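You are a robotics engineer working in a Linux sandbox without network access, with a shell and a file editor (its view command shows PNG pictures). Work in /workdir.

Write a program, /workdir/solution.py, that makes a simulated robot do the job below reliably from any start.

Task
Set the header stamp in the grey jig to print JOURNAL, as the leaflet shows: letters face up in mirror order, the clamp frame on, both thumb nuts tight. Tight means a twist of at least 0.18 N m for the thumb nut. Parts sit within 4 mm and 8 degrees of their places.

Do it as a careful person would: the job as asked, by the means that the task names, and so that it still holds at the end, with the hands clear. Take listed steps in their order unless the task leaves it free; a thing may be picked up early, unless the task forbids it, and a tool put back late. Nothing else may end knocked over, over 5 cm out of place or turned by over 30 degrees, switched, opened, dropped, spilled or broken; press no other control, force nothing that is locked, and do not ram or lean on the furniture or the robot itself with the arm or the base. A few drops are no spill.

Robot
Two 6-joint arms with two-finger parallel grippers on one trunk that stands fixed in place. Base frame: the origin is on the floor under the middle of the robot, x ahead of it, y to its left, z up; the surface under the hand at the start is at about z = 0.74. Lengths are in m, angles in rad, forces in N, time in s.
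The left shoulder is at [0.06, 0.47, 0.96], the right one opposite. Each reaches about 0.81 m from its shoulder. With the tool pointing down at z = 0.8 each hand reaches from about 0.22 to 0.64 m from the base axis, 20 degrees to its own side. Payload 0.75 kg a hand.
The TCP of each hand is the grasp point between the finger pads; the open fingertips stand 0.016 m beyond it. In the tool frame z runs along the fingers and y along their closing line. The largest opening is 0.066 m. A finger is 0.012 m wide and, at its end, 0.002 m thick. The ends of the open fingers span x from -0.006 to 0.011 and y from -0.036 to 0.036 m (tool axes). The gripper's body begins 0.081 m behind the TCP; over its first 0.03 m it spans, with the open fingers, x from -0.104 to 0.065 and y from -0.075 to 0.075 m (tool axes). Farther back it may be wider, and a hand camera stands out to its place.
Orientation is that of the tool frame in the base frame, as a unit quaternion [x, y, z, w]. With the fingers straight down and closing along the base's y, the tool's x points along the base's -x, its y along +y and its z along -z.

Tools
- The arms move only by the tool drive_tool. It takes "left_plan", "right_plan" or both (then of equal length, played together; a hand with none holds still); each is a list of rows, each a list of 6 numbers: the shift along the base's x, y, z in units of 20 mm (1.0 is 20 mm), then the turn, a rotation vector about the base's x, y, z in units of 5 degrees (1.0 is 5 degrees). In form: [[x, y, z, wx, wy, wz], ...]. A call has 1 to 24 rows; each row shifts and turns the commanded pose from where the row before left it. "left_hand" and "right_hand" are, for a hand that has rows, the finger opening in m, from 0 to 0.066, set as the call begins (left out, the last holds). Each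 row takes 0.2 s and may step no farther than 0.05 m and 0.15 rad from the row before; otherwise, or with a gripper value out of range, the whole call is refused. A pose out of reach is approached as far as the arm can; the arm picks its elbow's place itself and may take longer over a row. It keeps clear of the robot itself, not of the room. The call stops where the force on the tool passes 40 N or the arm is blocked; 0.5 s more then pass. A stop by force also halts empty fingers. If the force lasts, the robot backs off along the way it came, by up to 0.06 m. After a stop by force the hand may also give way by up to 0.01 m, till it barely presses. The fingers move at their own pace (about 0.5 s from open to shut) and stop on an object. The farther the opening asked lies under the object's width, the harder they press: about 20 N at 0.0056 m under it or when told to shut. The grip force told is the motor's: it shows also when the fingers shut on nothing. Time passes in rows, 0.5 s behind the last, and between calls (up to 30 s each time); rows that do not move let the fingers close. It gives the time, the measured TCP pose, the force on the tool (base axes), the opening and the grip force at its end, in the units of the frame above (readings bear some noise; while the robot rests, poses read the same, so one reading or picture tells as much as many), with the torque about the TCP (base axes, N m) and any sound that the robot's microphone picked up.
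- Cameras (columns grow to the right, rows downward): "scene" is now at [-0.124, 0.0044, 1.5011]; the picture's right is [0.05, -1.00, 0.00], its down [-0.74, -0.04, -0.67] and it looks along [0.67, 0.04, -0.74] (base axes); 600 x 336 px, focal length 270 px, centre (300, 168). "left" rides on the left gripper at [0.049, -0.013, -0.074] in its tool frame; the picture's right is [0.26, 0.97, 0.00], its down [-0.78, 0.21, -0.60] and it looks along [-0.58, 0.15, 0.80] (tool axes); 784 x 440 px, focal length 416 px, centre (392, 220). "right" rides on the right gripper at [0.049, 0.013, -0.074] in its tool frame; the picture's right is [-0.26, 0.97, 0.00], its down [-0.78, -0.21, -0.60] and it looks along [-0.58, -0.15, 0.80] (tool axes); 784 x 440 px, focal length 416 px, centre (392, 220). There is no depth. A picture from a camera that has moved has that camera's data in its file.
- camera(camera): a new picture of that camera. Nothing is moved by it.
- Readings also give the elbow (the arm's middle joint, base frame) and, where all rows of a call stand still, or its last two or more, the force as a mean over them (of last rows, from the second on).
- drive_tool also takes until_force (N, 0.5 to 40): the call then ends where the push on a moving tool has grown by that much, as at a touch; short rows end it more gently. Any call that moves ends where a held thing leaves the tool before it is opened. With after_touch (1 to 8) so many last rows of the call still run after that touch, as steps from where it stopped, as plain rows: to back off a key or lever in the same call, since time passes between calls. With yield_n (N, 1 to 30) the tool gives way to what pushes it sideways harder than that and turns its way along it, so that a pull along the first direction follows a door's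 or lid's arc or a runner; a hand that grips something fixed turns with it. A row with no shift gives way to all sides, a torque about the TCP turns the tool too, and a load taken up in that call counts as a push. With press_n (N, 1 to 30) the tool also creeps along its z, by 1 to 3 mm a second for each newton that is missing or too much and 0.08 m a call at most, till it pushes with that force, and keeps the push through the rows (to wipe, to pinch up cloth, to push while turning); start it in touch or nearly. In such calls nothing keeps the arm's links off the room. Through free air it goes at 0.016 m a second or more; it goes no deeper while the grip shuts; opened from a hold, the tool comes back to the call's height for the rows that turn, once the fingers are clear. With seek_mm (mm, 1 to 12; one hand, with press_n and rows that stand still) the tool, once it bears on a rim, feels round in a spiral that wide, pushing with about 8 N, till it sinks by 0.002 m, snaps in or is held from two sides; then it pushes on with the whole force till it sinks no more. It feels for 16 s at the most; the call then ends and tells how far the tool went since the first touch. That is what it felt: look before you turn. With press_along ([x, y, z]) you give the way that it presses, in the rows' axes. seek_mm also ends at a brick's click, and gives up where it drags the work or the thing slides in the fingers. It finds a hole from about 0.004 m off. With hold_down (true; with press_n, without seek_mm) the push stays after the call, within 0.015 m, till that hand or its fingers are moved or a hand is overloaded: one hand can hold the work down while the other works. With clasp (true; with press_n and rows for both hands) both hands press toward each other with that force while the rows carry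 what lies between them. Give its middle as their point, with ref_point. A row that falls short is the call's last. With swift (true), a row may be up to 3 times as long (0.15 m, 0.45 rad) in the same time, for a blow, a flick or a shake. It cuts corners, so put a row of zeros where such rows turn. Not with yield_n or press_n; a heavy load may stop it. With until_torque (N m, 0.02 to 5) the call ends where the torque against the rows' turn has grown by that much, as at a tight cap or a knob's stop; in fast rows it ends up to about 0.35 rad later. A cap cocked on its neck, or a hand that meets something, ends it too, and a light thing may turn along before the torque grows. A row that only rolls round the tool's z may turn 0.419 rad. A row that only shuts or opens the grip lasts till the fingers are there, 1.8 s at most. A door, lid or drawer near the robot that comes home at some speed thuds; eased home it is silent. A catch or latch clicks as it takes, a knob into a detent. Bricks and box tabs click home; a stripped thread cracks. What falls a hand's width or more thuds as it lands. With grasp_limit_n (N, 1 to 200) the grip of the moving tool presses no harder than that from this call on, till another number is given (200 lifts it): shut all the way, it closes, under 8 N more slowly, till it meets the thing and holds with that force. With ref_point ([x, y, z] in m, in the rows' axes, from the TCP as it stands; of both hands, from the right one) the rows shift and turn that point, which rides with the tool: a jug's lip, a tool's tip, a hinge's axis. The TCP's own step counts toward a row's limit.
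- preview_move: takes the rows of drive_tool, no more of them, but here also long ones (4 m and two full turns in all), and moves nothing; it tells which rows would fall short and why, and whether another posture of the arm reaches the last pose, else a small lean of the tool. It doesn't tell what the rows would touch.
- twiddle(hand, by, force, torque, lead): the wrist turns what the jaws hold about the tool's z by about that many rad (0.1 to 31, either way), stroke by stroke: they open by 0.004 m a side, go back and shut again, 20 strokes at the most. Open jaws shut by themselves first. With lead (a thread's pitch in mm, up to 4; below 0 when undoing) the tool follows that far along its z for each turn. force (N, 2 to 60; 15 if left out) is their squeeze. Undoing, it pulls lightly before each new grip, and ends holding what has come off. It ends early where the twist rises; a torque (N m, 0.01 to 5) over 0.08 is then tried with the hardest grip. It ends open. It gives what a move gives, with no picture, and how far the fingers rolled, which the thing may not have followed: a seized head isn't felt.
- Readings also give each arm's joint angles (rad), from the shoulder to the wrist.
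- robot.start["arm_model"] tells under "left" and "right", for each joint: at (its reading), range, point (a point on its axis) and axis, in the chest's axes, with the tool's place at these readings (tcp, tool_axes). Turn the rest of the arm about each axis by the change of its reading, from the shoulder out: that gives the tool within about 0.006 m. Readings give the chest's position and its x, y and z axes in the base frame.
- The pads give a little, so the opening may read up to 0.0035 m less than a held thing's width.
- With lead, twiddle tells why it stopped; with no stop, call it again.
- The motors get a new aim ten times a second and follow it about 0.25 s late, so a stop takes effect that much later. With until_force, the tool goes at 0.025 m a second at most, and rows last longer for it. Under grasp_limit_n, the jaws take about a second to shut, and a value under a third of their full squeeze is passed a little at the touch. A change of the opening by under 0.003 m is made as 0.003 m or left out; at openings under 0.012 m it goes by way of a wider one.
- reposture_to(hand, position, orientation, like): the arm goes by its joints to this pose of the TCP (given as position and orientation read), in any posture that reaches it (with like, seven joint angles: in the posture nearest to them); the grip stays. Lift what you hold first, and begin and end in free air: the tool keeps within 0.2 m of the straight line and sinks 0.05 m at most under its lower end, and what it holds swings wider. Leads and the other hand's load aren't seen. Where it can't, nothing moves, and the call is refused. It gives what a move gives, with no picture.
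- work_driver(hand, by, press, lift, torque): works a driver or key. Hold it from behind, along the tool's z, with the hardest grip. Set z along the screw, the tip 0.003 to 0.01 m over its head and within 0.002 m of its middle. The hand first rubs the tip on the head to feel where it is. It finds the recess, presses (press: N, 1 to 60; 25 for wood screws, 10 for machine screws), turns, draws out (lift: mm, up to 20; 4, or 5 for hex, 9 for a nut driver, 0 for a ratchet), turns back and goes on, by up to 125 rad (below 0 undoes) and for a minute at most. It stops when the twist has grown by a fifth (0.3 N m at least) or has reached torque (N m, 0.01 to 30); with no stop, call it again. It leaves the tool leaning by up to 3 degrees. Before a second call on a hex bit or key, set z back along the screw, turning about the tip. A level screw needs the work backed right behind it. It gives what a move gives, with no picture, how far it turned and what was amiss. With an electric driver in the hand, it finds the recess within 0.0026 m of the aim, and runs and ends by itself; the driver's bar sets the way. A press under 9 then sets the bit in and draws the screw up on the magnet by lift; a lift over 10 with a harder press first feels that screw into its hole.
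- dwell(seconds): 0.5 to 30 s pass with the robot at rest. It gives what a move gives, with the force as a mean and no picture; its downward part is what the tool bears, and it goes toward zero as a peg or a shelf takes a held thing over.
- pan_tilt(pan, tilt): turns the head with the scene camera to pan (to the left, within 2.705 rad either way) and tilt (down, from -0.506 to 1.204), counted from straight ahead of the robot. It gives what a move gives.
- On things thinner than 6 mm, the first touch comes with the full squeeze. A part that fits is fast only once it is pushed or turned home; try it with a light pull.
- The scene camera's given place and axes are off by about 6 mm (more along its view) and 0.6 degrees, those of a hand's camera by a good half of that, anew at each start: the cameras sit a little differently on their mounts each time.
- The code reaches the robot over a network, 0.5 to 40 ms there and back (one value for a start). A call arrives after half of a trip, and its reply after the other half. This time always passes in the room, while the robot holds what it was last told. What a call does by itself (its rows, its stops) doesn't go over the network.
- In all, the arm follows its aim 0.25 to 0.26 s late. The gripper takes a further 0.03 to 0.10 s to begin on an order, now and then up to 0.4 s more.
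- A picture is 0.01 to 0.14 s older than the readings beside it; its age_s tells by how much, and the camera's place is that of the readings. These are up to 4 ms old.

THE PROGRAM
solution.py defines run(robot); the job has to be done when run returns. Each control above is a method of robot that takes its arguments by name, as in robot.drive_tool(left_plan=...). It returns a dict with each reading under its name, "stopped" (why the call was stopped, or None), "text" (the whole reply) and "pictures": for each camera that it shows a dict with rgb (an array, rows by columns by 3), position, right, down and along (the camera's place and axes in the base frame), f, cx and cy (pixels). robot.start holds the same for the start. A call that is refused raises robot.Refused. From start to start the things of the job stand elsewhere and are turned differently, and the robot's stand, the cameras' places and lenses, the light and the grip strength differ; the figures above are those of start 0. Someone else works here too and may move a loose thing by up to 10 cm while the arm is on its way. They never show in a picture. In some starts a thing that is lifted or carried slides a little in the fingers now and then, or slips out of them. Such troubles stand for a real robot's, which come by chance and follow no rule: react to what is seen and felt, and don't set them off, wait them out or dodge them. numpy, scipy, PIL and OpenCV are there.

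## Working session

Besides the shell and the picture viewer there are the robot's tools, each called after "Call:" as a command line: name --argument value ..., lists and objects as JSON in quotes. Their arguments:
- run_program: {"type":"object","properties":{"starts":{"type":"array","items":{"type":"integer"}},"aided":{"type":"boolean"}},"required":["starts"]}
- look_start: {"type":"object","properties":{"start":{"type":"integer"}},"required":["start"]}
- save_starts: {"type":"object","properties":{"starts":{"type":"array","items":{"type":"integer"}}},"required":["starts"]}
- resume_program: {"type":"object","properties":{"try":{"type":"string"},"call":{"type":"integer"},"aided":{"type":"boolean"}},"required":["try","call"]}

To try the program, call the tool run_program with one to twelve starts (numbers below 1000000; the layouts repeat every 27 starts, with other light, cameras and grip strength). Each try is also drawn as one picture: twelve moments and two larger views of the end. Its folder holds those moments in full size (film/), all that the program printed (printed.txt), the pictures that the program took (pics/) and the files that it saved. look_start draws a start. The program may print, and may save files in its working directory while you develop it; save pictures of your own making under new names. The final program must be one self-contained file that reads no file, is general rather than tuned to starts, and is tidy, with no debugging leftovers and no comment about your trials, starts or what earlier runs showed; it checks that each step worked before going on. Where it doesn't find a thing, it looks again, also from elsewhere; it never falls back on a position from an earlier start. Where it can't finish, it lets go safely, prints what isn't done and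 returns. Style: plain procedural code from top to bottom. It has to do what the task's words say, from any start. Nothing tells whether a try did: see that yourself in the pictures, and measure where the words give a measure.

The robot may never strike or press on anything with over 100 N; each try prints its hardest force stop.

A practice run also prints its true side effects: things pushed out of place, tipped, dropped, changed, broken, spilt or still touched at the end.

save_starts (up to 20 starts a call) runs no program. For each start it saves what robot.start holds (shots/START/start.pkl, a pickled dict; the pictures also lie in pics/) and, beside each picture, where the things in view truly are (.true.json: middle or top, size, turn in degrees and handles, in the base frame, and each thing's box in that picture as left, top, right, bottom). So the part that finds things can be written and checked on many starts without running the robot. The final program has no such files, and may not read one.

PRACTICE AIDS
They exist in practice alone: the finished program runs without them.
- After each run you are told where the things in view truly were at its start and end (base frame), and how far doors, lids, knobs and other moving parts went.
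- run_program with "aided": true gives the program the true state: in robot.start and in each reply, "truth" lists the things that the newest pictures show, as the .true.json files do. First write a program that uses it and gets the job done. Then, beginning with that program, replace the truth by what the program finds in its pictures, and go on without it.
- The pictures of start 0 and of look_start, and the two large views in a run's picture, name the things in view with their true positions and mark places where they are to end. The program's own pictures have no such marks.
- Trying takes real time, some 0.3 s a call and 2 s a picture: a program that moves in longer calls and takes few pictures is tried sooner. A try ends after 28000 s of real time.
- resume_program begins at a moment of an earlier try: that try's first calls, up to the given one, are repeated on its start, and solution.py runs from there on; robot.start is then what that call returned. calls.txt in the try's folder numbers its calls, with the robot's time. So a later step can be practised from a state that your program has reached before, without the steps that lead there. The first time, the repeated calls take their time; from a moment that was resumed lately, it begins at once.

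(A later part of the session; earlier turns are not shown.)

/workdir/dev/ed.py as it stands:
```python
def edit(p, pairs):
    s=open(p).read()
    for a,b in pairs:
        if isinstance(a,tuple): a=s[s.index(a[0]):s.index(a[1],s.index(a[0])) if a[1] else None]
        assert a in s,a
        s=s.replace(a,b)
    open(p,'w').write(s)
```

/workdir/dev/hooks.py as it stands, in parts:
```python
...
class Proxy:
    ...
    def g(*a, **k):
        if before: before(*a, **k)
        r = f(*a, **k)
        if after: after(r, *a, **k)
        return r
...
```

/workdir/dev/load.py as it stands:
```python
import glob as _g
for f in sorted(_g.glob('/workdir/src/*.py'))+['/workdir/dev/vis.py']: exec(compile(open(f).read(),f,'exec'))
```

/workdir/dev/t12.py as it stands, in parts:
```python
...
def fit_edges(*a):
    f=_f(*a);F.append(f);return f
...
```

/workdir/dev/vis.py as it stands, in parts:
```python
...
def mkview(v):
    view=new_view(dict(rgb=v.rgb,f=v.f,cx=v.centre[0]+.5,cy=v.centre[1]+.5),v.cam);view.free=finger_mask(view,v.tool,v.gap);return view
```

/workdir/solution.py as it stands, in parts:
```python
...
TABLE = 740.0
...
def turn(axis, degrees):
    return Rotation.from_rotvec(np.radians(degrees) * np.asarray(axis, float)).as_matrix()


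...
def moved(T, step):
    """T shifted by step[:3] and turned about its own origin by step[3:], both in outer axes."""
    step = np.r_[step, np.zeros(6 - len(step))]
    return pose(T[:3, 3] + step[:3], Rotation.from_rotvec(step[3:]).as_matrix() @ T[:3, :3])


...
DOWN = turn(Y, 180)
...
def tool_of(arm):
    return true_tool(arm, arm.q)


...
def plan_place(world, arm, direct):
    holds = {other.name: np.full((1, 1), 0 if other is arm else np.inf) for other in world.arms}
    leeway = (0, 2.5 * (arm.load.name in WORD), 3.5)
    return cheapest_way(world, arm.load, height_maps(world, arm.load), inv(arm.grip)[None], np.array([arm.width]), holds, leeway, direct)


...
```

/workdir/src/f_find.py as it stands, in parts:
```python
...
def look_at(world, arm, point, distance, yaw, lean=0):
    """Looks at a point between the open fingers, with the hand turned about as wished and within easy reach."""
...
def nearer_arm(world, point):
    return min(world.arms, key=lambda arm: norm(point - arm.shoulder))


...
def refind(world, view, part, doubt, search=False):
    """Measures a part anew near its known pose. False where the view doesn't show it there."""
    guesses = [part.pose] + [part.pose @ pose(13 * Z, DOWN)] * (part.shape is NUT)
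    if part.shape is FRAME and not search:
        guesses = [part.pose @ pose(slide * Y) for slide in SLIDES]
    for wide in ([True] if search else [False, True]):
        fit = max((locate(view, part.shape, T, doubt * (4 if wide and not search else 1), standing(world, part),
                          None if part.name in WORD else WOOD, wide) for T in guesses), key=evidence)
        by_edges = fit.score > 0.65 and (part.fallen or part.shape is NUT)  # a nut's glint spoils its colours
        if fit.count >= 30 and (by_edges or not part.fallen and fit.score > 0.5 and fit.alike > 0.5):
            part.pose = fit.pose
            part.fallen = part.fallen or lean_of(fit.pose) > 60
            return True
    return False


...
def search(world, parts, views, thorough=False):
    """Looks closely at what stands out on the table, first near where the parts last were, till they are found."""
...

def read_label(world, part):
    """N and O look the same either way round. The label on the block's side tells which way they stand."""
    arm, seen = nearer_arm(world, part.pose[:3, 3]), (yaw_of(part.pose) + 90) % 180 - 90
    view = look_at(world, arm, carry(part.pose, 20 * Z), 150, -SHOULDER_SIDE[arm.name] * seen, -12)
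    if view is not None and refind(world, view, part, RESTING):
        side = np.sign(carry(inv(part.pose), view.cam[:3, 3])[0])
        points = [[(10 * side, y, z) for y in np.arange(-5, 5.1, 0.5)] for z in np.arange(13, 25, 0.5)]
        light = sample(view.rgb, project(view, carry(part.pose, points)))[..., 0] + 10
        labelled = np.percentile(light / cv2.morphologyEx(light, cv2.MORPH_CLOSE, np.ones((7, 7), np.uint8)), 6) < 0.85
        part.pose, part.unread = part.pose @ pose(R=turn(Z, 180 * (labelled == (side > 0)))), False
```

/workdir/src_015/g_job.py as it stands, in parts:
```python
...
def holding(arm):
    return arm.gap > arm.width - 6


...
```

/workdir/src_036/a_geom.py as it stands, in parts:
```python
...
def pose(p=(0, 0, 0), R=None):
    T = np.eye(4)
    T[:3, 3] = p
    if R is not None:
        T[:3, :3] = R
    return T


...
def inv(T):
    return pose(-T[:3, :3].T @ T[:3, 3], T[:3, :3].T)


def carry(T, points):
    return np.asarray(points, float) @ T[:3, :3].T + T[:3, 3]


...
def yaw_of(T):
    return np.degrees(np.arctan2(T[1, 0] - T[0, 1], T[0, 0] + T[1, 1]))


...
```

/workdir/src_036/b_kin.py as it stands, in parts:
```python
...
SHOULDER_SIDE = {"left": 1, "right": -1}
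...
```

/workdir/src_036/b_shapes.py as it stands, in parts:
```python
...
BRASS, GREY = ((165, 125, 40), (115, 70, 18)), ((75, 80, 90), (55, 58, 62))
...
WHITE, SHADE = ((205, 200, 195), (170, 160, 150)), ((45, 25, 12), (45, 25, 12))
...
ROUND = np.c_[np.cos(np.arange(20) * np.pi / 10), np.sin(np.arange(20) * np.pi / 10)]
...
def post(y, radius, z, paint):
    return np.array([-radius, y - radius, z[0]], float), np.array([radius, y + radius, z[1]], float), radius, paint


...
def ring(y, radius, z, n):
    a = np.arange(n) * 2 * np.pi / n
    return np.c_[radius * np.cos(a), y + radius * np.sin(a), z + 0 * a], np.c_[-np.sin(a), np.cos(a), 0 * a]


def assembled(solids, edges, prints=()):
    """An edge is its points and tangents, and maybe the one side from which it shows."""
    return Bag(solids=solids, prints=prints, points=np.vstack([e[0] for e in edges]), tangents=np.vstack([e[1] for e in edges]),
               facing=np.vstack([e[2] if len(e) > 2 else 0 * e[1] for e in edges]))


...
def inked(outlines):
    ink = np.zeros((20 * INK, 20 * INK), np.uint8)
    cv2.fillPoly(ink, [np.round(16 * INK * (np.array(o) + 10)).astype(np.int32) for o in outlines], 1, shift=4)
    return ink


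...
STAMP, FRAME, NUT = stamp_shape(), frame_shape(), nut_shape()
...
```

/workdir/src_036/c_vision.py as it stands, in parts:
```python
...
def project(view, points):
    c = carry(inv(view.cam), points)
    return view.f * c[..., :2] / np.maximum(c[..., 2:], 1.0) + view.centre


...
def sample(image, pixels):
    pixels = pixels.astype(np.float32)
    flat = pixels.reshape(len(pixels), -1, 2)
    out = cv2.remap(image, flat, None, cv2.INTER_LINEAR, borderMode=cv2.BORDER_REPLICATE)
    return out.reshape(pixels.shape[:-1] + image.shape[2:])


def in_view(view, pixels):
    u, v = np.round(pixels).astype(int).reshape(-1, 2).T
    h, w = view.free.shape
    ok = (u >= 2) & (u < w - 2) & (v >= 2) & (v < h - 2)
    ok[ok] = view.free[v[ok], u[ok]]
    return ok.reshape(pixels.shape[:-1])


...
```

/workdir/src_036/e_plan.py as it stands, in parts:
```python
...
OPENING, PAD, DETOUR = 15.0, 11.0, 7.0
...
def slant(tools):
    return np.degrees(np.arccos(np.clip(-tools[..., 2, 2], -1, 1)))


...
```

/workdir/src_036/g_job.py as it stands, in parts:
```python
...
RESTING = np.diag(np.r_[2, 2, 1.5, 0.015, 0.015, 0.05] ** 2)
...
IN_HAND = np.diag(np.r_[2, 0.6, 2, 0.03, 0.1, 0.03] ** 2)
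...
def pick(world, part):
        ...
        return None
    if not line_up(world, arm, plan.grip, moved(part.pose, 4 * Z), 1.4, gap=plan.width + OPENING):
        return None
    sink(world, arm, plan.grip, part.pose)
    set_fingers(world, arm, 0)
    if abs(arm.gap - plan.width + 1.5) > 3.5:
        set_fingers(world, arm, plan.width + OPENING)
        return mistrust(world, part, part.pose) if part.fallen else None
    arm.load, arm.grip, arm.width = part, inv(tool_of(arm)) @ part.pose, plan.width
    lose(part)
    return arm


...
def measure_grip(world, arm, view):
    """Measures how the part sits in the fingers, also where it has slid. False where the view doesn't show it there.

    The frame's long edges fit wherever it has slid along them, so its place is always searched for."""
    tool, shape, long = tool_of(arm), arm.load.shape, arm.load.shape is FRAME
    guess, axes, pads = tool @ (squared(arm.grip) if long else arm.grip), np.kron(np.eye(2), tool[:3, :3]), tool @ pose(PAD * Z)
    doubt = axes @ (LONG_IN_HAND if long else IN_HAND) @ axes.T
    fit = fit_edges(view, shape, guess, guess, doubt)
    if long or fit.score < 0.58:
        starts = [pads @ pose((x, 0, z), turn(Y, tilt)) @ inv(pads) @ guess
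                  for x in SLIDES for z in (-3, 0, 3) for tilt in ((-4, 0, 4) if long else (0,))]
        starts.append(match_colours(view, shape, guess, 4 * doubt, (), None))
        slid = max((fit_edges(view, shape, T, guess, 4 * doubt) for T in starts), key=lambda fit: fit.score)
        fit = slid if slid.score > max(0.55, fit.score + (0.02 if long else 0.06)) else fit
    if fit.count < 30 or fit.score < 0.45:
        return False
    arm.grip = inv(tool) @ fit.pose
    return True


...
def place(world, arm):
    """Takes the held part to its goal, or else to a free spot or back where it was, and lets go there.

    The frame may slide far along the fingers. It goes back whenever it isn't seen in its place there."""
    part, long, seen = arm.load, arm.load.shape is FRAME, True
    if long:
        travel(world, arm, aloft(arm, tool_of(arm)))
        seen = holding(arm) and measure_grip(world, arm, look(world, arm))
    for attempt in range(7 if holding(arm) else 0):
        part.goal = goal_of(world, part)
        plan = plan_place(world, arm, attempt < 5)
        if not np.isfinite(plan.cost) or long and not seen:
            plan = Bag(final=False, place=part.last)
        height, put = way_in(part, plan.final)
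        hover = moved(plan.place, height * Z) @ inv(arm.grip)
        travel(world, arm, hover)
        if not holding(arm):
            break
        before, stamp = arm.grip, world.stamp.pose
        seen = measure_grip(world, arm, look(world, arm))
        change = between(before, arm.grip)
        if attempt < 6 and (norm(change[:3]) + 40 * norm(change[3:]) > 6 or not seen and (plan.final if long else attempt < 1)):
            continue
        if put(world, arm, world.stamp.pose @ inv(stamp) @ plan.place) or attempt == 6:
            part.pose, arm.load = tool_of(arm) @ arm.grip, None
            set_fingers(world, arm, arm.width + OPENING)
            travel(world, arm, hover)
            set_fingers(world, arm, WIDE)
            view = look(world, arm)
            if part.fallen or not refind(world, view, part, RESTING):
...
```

```bash
cd /workdir && awk -F'[][ ]' '$2>=240 && $2<=262' runs/036_start98/log.txt | grep -v '      miss' | cut -c1-200; awk -F'[][ ]' '$2>=533 && $2<=545' runs/036_start100/log.txt | grep -v '      miss' | cut -c1-200; awk -F'[][ ]' '$2>=234 && $2<=245' runs/033_start72/log.txt | grep -v '      miss' | cut -c1-200
```

```text
[240 458s]     travel left True [300. 400. 980.] miss 1.0 0.8 1.6 0.1 -0.3 0.1 gap 65.9
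[242 465s]     travel right True [365.  -5. 830.] miss 2.2 -0.4 -2.3 -0.2 -0.2 -0.4 gap 65.9
[243 465s]   refind first nut True score 0.81 alike 0.78 n 138 moved 1.2 0.1 0.2 -0.0 0.2 -0.0 | truth-est [ 0.2 -1.1 -0.7] yaw 72.2 tilt 0
[243 465s]  SEATED first nut False -99.2 116.1 -51.8 -0.2 0.2 9.7 in stamp -99.1 24.1 0.2 -0.2 0.2 9.7
[244 467s]    line_up True 0.6 -0.7 0.1 -0.1 -0.1 0.1 z 4.2
[245 467s]    sink -0.1 -1.5 -1.7 -0.3 0.2 0.1 in stamp -99.1 22.6 -1.4 -0.5 0.4 9.8
[246 468s]    fingers 0 -> 24.6 force 21.2
[246 468s]  plan right right cost 0.0 final True w 25.5 tool in part [-0.3 -1.6 17.7] z [-0.   -0.01 -1.  ] x [ 1.  -0.2 -0. ] to 465.0 -121.0 792.0 0.0 0.0 170.1 lean 0
[248 477s]     travel right True [ 466. -119.  836.] miss -1.9 0.0 -0.5 0.1 0.2 0.2 gap 24.6
[249 477s]   grip False score 0.41 alike 0.00 n 103 moved 1.6 0.1 -2.1 -1.0 -1.0 -0.0 gap 24.6 | truth-est [-0.6  0.7  2.1] yaw 68.8 tilt 1
[249 477s]  plan right right cost 0.0 final True w 25.5 tool in part [-0.3 -1.6 17.7] z [-0.   -0.01 -1.  ] x [ 1.  -0.2 -0. ] to 465.0 -121.0 792.0 0.0 0.0 170.1 lean 0
[250 481s]     travel right True [ 466. -119.  836.] miss 0.4 -0.3 0.1 -0.0 0.2 -0.0 gap 24.6
[251 481s]   grip False score 0.39 alike 0.00 n 123 moved -3.5 0.9 -3.1 -0.9 -1.4 -0.0 gap 24.6 | truth-est [ 4.3 -0.7  3.5] yaw 69.0 tilt 1
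[253 485s]    line_up True -0.2 0.4 0.9 -0.0 -0.2 0.1 z 61.0
[254 486s]    sink 0.2 0.3 5.8 0.0 -0.1 0.3 in stamp 0.2 -91.8 56.8 -0.1 -0.0 170.3
[255 490s]    swing 16 [2.5 0.  0. ] in stamp -1.3 -94.1 48.7 -0.6 0.2 170.2
[256 491s]    fingers 40.5 -> 40.2 force 0.1
[257 493s]     travel right True [ 466. -119.  836.] miss 0.9 -0.3 -0.3 -0.2 0.0 -0.0 gap 40.2
[258 494s]    fingers 66.0 -> 65.9 force 0.1
[259 494s]   refind first nut True score 0.74 alike 0.90 n 138 moved 0.6 2.2 3.6 0.4 0.4 0.0 | truth-est [ 0.6 -1.3 -0.8] yaw 65.7 tilt 0
[259 494s]  SEATED first nut True -0.6 0.3 0.3 0.0 -0.3 170.2 in stamp -0.6 -91.8 52.3 0.0 -0.3 170.2
[259 494s] PART first nut real 714s cpu 81s
[260 498s]     travel right True [ 465. -121.  838.] miss -0.3 -0.3 0.3 0.1 -0.2 0.2 gap 65.9
[261 499s]    fingers 38.0 -> 37.8 force 0.1
[262 499s]    fingers 38.0 -> 37.8 force 0.1
[537 1057s]    line_up True 0.4 -0.8 -0.0 0.2 0.1 -0.1 z 5.0
[538 1058s]    sink -0.3 -2.5 -0.9 -0.3 0.4 -0.1 in stamp -94.9 -29.1 0.1 -0.7 -0.3 -160.3
[539 1058s]    fingers 0 -> 24.3 force 33.5
[539 1058s]  plan right right cost 0.1 final True w 25.5 tool in part [ 0.7  2.7 18.6] z [ 0.03 -0.02 -1.  ] x [-0.6  0.8 -0. ] to 461.6 -71.0 792.0 0.0 0.0 100.2 lean 0
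[540 1064s]     travel right True [459. -71. 837.] miss 0.4 -1.7 -1.1 0.3 -0.0 -0.0 gap 24.3
[541 1064s]   stamp right False score 0.50 alike 0.00 n 116 seen-model -0.6 -0.1 0.0 0.1 0.2 -0.0 rest 
[541 1064s]   grip False score 0.35 alike 0.00 n 126 moved -4.5 -5.6 -4.3 4.5 -3.1 -0.0 gap 24.3 | truth-est [6.9 7.7 3.9] yaw -57.2 tilt 1
[541 1064s]  plan right right cost 0.1 final True w 25.5 tool in part [ 0.7  2.7 18.6] z [ 0.03 -0.02 -1.  ] x [-0.6  0.8 -0. ] to 461.6 -71.0 792.0 0.0 0.0 100.2 lean 0
[542 1068s]     travel right True [459. -71. 837.] miss -1.0 0.7 0.9 -0.2 0.3 0.2 gap 24.3
[543 1068s]   stamp right False score 0.46 alike 0.00 n 116 seen-model -0.4 -0.1 -0.1 -0.1 0.0 0.0 rest 
[543 1068s]   grip False score 0.38 alike 0.00 n 124 moved -3.6 -4.9 -4.0 3.0 -3.5 -0.1 gap 24.3 | truth-est [5.4 6.6 3.6] yaw -57.3 tilt 0
[234 503s]   refind frame True score 0.85 alike 0.79 n 135 moved 0.2 -1.2 -1.0 -0.1 -0.0 0.1 | truth-est [ 7.  -0.6  1.2] yaw 0.0 tilt 0
[234 503s]  SEATED frame True 0.8 -2.1 -1.2 0.1 0.0 -0.0 in stamp 0.8 -2.1 36.8 0.1 0.0 -0.0
[234 503s]  SEATED first nut False -120.2 216.1 -52.2 0.1 0.1 -0.0 in stamp -120.1 124.1 -0.2 0.1 0.1 -0.0
[234 503s] PART first nut real 778s cpu 151s
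[234 503s]  plan first nut right cost 1.8 final True w 25.5 tool in part [-1.5 -2.6 20.2] z [ 0.14  0.24 -0.96] x [-0.5 -0.8 -0.3] to 458.3 -120.4 792.0 0.0 0.0 0.0 lean 0
[235 512s]     travel right True [327.  75. 831.] miss 0.6 0.1 -0.5 0.1 0.1 0.0 gap 66.0
[236 512s]   refind first nut True score 0.83 alike 0.73 n 140 moved -0.7 -1.0 -0.3 0.1 -0.0 -0.0 | truth-est [ 6.6 -1.7  0. ] yaw 15.0 tilt 0
[236 512s]  SEATED first nut False -120.9 215.1 -52.5 0.2 0.1 -0.0 in stamp -120.8 123.1 -0.5 0.2 0.1 -0.0
[237 514s]    line_up True -1.0 -0.6 0.2 -0.1 0.1 0.0 z 3.5
[238 514s]    sink -1.5 -2.4 -2.2 -0.4 0.2 0.0 in stamp -122.3 120.7 -2.7 -0.2 0.2 -0.0
[239 515s]    fingers 0 -> 24.1 force 33.0
[239 515s]  plan right right cost 1.2 final True w 25.5 tool in part [ 1.3 -6.7 18.4] z [ 0.14  0.23 -0.96] x [-0.5 -0.8 -0.3] to 458.3 -120.4 792.0 0.0 0.0 0.0 lean 0
[240 519s]     travel right True [ 460. -127.  836.] miss 0.5 -0.6 0.1 -0.1 -0.1 -0.1 gap 24.1
[241 519s]   stamp right True score 0.61 alike 0.00 n 113 seen-model -0.0 -0.0 0.0 0.2 0.3 0.0 rest -0.1 0.0 -0.0 0.2 0.3 0.0
[241 519s]   grip False score 0.36 alike 0.00 n 113 moved -2.2 -2.9 -4.6 2.0 -0.8 0.0 gap 24.1 | truth-est [13.5  0.2  4.9] yaw 16.0 tilt 2
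[241 519s]  plan right right cost 1.2 final True w 25.5 tool in part [ 1.3 -6.7 18.4] z [ 0.14  0.23 -0.96] x [-0.5 -0.8 -0.3] to 458.3 -120.4 792.0 0.0 0.0 0.0 lean 0
[242 524s]     travel right True [ 460. -127.  836.] miss -0.5 0.8 -0.1 -0.0 0.2 0.1 gap 24.1
[243 524s]   stamp right True score 0.62 alike 0.00 n 111 seen-model -0.2 0.1 -0.0 0.1 0.1 0.1 rest -0.1 0.1 0.0 0.1 0.1 0.1
[243 524s]   grip False score 0.38 alike 0.00 n 106 moved 2.8 4.4 6.0 -6.5 4.2 -0.0 gap 24.1 | truth-est [ 7.9 -8.5 -5.4] yaw 15.9 tilt 2
[245 530s]    line_up True -0.2 -0.3 -0.4 0.0 0.2 -0.1 z 61.0
```

```bash
cd /workdir && cat > dev/t14.py <<'E'
exec(open('dev/load.py').read())
import re
def nut(r,r2=7.6):
    return assembled([post(0, r, (4, 13), BRASS), post(0, r2, (0, 4), BRASS)],
                     [ring(0, r, 13, 72), ring(0, r, 4, 48), ring(0, 3.2, 13, 36), ring(0, r2, 0, 48), ring(0, 3.2, 0, 24)],
                     [(z, inked([3.2 * ROUND]), SHADE[0]) for z in (-0.05, 13.05)])
RS=(12.4,12.6,12.75,12.9);NS=[nut(r) for r in RS];S=[]
for f in sorted(glob.glob('runs/036*/log.txt')):
    L=open(f).read().split('\n'); V={v.call:v for v in pickle.load(open(f[:-7]+'views.pkl','rb'))}; isnut=False;k=0
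    for l in L:
        if 'PART' in l: isnut='nut' in l;first=True
        m=re.search(r'plan (left|right) .* final (\w+) w 25.5 tool in part \[(.*?)\]',l)
        if m: fin=m[2]=='True'
        m=re.search(r'\[(\d+) .*grip (\w+) score ([\d.]+).*tilt (\d+)',l)
        if m and isnut and fin and first and k<4:
            first=False;k+=1
            v=V[int(m[1])]; view=mkview(v); tool=v.tool
            pads=carry(tool,PAD*Z); guess=pose(pads-10*Z)
            axes=np.kron(np.eye(2),tool[:3,:3]); D=IN_HAND.copy();D[1,1]=2; doubt=axes@D@axes.T; P=tool@pose(PAD*Z)
            fit=max((fit_edges(view,NUT,P@pose((x,y,z))@inv(P)@guess,guess,4*doubt) for x in (-3,-1.5,0,1.5,3) for y in (-1,1) for z in (-3,0,3)),key=lambda f:f.score)
            fits=[fit_edges(view,N,fit.pose,fit.pose,4*doubt) for N in NS];S.append([g.score for g in fits])
            print(f[5:17],v.arm,m[1],m[2],m[3],'slant',round(float(slant(tool))),f'{fit.score:.2f}',carry(inv(tool)@fit.pose,8.5*Z),np.array(S[-1]),flush=True)
print(np.mean(S,0).round(3).tolist())
E
timeout 570 python3 dev/t14.py; python3 dev/nutbias.py | tail -4
```

```text
036_start100 left 253 True 0.70 slant 27 0.76 [-1.85 -0.87 11.3 ] [0.73 0.75 0.77 0.76]
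036_start100 left 418 True 0.70 slant 39 0.71 [ 4.5  -0.32 14.17] [0.67 0.71 0.73 0.72]
036_start100 right 446 True 0.66 slant 2 0.67 [1.41 0.19 9.99] [0.66 0.69 0.69 0.7 ]
036_start100 right 492 True 0.69 slant 2 0.68 [0.17 0.21 7.76] [0.67 0.69 0.68 0.66]
036_start104 right 298 True 0.70 slant 0 0.69 [ 0.46  0.11 10.01] [0.69 0.69 0.67 0.65]
036_start104 right 414 True 0.69 slant 24 0.68 [ 1.48  0.41 12.56] [0.69 0.67 0.67 0.67]
036_start105 right 271 True 0.68 slant 3 0.74 [-0.12  0.21  9.35] [0.74 0.74 0.73 0.69]
036_start105 left 396 True 0.70 slant 6 0.70 [ 0.49 -0.02 10.58] [0.69 0.71 0.73 0.7 ]
036_start106 left 226 True 0.62 slant 31 0.68 [-0.92 -0.03 13.11] [0.65 0.68 0.68 0.65]
036_start106 left 352 True 0.71 slant 1 0.76 [ 0.83 -0.17  9.7 ] [0.75 0.76 0.75 0.7 ]
036_start107 right 239 True 0.75 slant 0 0.72 [-0.95 -0.16 10.98] [0.67 0.7  0.75 0.74]
036_start107 right 353 True 0.66 slant 16 0.68 [-0.08  0.06 11.17] [0.66 0.68 0.67 0.67]
036_start81/ right 269 True 0.72 slant 0 0.72 [0.68 0.31 9.45] [0.72 0.72 0.72 0.71]
036_start81/ right 382 True 0.75 slant 26 0.75 [ 2.48  0.3  11.12] [0.74 0.76 0.77 0.77]
036_start83/ right 282 True 0.76 slant 1 0.77 [0.18 0.32 9.21] [0.77 0.76 0.75 0.73]
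036_start83/ left 406 True 0.64 slant 22 0.59 [-2.09 -0.19 11.37] [0.62 0.59 0.57 0.64]
036_start87/ left 221 True 0.67 slant 29 0.69 [-1.1   0.02 10.79] [0.66 0.69 0.7  0.69]
036_start87/ left 341 True 0.62 slant 26 0.68 [ 1.93 -0.02 11.67] [0.66 0.68 0.67 0.69]
036_start96/ left 244 True 0.64 slant 27 0.70 [ 2.21 -0.4  10.94] [0.72 0.7  0.71 0.7 ]
036_start96/ left 371 True 0.75 slant 1 0.75 [ 0.04 -0.13 11.79] [0.76 0.75 0.73 0.71]
036_start98/ right 249 False 0.41 slant 1 0.72 [0.12 0.25 8.72] [0.71 0.72 0.71 0.7 ]
036_start98/ right 408 True 0.69 slant 25 0.72 [ 2.38  0.4  11.73] [0.71 0.71 0.72 0.71]
[0.698, 0.707, 0.707, 0.698]
 [67.4  1.7  1.2 -1.6 -0.3  2.   1.6 -1.4 -0.8  0.7]]
32 [30.3  0.6  0.7 -0.3  0.1  0.3  0.3 -0.1  0.1  0.7] [4.6 0.8 0.6 0.6 0.4 1.1 0.6 1.  0.8 0. ]
8 [42.3  0.5  0.6 -0.1 -0.1  0.3  0.5  0.1 -0.4  0.7] [3.7 1.6 1.4 1.1 0.5 0.9 0.7 0.8 1.  0. ]
14 [58.5  0.7  0.8 -0.   0.   1.   1.1 -0.1 -0.5  0.7] [4.3 1.7 1.3 1.3 0.5 1.  0.8 0.9 1.1 0. ]/workdir/dev/nutbias.py:19: DeprecationWarning: Arrays of 2-dimensional vectors are deprecated. Use arrays of 3-dimensional vectors instead. (deprecated in NumPy 2.0)
  R.append((np.degrees(np.arccos(-d[2])),e@d,e[:2]@h,e[2],np.cross(h,e[:2]),(e+mv)@d,(e+mv)[:2]@h,(e+mv)[2],np.cross(h,(e+mv)[:2]),float(m[2])))
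```

```bash
cd /workdir && cat > /tmp/e.py <<'E'
exec(open('dev/ed.py').read())
edit('src/b_shapes.py',[("12.6,","12.7,")])
edit('src/f_find.py',[
("[part.pose @ pose(13 * Z, DOWN)] * (part.shape is NUT)","[part.pose @ pose(13 * Z, DOWN)] * int(part.shape is NUT and part.pose[2, 3] < TABLE + 20)"),
])
edit('src/g_job.py',[
("""    arm.load, arm.grip, arm.width = part, inv(tool_of(arm)) @ part.pose, plan.width
""","""    grip = inv(tool_of(arm)) @ part.pose
    off_middle = carry(grip @ inv(plan.grip), PAD * Z)[1]
    arm.load, arm.grip, arm.width = part, moved(grip, -off_middle * Y), plan.width
"""),
("""        starts = [pads @ pose((x, 0, z), turn(Y, tilt)) @ inv(pads) @ guess
                  for x in SLIDES for z in (-3, 0, 3) for tilt in ((-4, 0, 4) if long else (0,))]
""","""        tilts = (-4, 0, 4) if long else (-30, -15, 0, 15, 30) if shape is NUT else (0,)
        starts = [pads @ pose((x, 0, z), turn(Y, tilt)) @ inv(pads) @ guess for x in SLIDES for z in (-3, 0, 3) for tilt in tilts]
"""),
("""    The frame may slide far along the fingers. It goes back whenever it isn't seen in its place there.\"\"\"
    part, long, seen = arm.load, arm.load.shape is FRAME, True
""","""    The frame may slide far along the fingers. It goes back whenever it isn't seen in its place there.
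    Another part that isn't seen there after a miss is put down, to be taken anew.\"\"\"
    part, long, seen, missed = arm.load, arm.load.shape is FRAME, True, False
"""),
("plan_place(world, arm, attempt < 5)","plan_place(world, arm, attempt < 5 and (seen or not missed))"),
("(plan.final if long else attempt < 1)","(plan.final if long or missed else attempt < 1)"),
("""        if not holding(arm):
            break
    part.last, arm.load""","""        missed = True
        if not holding(arm):
            break
    part.last, arm.load"""),
])
E
python3 /tmp/e.py; grep -n "12\.[67]" src/*.py; python3 build.py dev && python3 -c "import ast;ast.parse(open('solution.py').read())"
```

```text
src/b_shapes.py:121:    return assembled([post(0, 12.7, (4, 13), BRASS), post(0, 7.6, (0, 4), BRASS)],
src/b_shapes.py:122:                     [ring(0, 12.7, 13, 72), ring(0, 12.7, 4, 48), ring(0, 3.2, 13, 36), ring(0, 7.6, 0, 48), ring(0, 3.2, 0, 24)],
1886 lines
```

```bash
cd /workdir && cat > /tmp/e.py <<'E'
exec(open('dev/ed.py').read())
edit('src/f_find.py',[
(("def read_label(world, part):",None),'''def read_label(world, part):
    """N and O look the same either way round. The label on the block's side tells which way they stand."""
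    arm, seen = nearer_arm(world, part.pose[:3, 3]), (yaw_of(part.pose) + 90) % 180 - 90
    for aside, lean in ((0, -12), (25, -24), (-25, -24)):
        view = look_at(world, arm, carry(part.pose, 20 * Z), 150, aside - SHOULDER_SIDE[arm.name] * seen, lean)
        if view is None or not refind(world, view, part, RESTING):
            continue
        ahead = carry(inv(part.pose), view.cam[:3, 3])[0]
        points = [[(10 * np.sign(ahead), y, z) for y in np.arange(-5, 5.1, 0.5)] for z in np.arange(13, 25, 0.5)]
        pixels = project(view, carry(part.pose, points))
        if abs(ahead) > 40 and in_view(view, pixels).all():
            light = sample(view.rgb, pixels)[..., 0] + 10
            labelled = np.percentile(light / cv2.morphologyEx(light, cv2.MORPH_CLOSE, np.ones((7, 7), np.uint8)), 6) < 0.85
            part.pose = part.pose @ pose(R=turn(Z, 180 * (labelled == (ahead > 0))))
            return
'''),
])
E
python3 /tmp/e.py; tail -22 src/f_find.py; python3 build.py dev; cat runs/036_start87/printed.txt | tail -5; ls runs/036_start87/state*; cat dev/x9.py
```

```text
        checks = [fit_edges(earlier, FRAME, fit.pose, fit.pose, spread(1.5, 0.7), others) for earlier in views[1:-1]]
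        if evidence(fit) > 20 and any(evidence(check) > 12 for check in checks):
            frame.pose, frame.fallen = fit.pose if fit.pose[2, 2] > 0 else fit.pose @ pose(8 * Z, DOWN), False
            return True
    return False


def read_label(world, part):
    """N and O look the same either way round. The label on the block's side tells which way they stand."""
    arm, seen = nearer_arm(world, part.pose[:3, 3]), (yaw_of(part.pose) + 90) % 180 - 90
    for aside, lean in ((0, -12), (25, -24), (-25, -24)):
        view = look_at(world, arm, carry(part.pose, 20 * Z), 150, aside - SHOULDER_SIDE[arm.name] * seen, lean)
        if view is None or not refind(world, view, part, RESTING):
            continue
        ahead = carry(inv(part.pose), view.cam[:3, 3])[0]
        points = [[(10 * np.sign(ahead), y, z) for y in np.arange(-5, 5.1, 0.5)] for z in np.arange(13, 25, 0.5)]
        pixels = project(view, carry(part.pose, points))
        if abs(ahead) > 40 and in_view(view, pixels).all():
            light = sample(view.rgb, pixels)[..., 0] + 10
            labelled = np.percentile(light / cv2.morphologyEx(light, cv2.MORPH_CLOSE, np.ones((7, 7), np.uint8)), 6) < 0.85
            part.pose = part.pose @ pose(R=turn(Z, 180 * (labelled == (ahead > 0))))
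            return
1891 lines
JOURNAL is set, the frame is on and both nuts are tight.
runs/036_start87/state_111.pkl
runs/036_start87/state_124.pkl
runs/036_start87/state_141.pkl
runs/036_start87/state_158.pkl
runs/036_start87/state_176.pkl
runs/036_start87/state_195.pkl
runs/036_start87/state_214.pkl
runs/036_start87/state_231.pkl
runs/036_start87/state_332.pkl
runs/036_start87/state_348.pkl
runs/036_start87/state_48.pkl
runs/036_start87/state_66.pkl
runs/036_start87/state_73.pkl
runs/036_start87/state_92.pkl
def experiment(w):
    assemble(w); stand_clear(w); print('left:', [p.name for p in w.parts.values() if not p.done])
```

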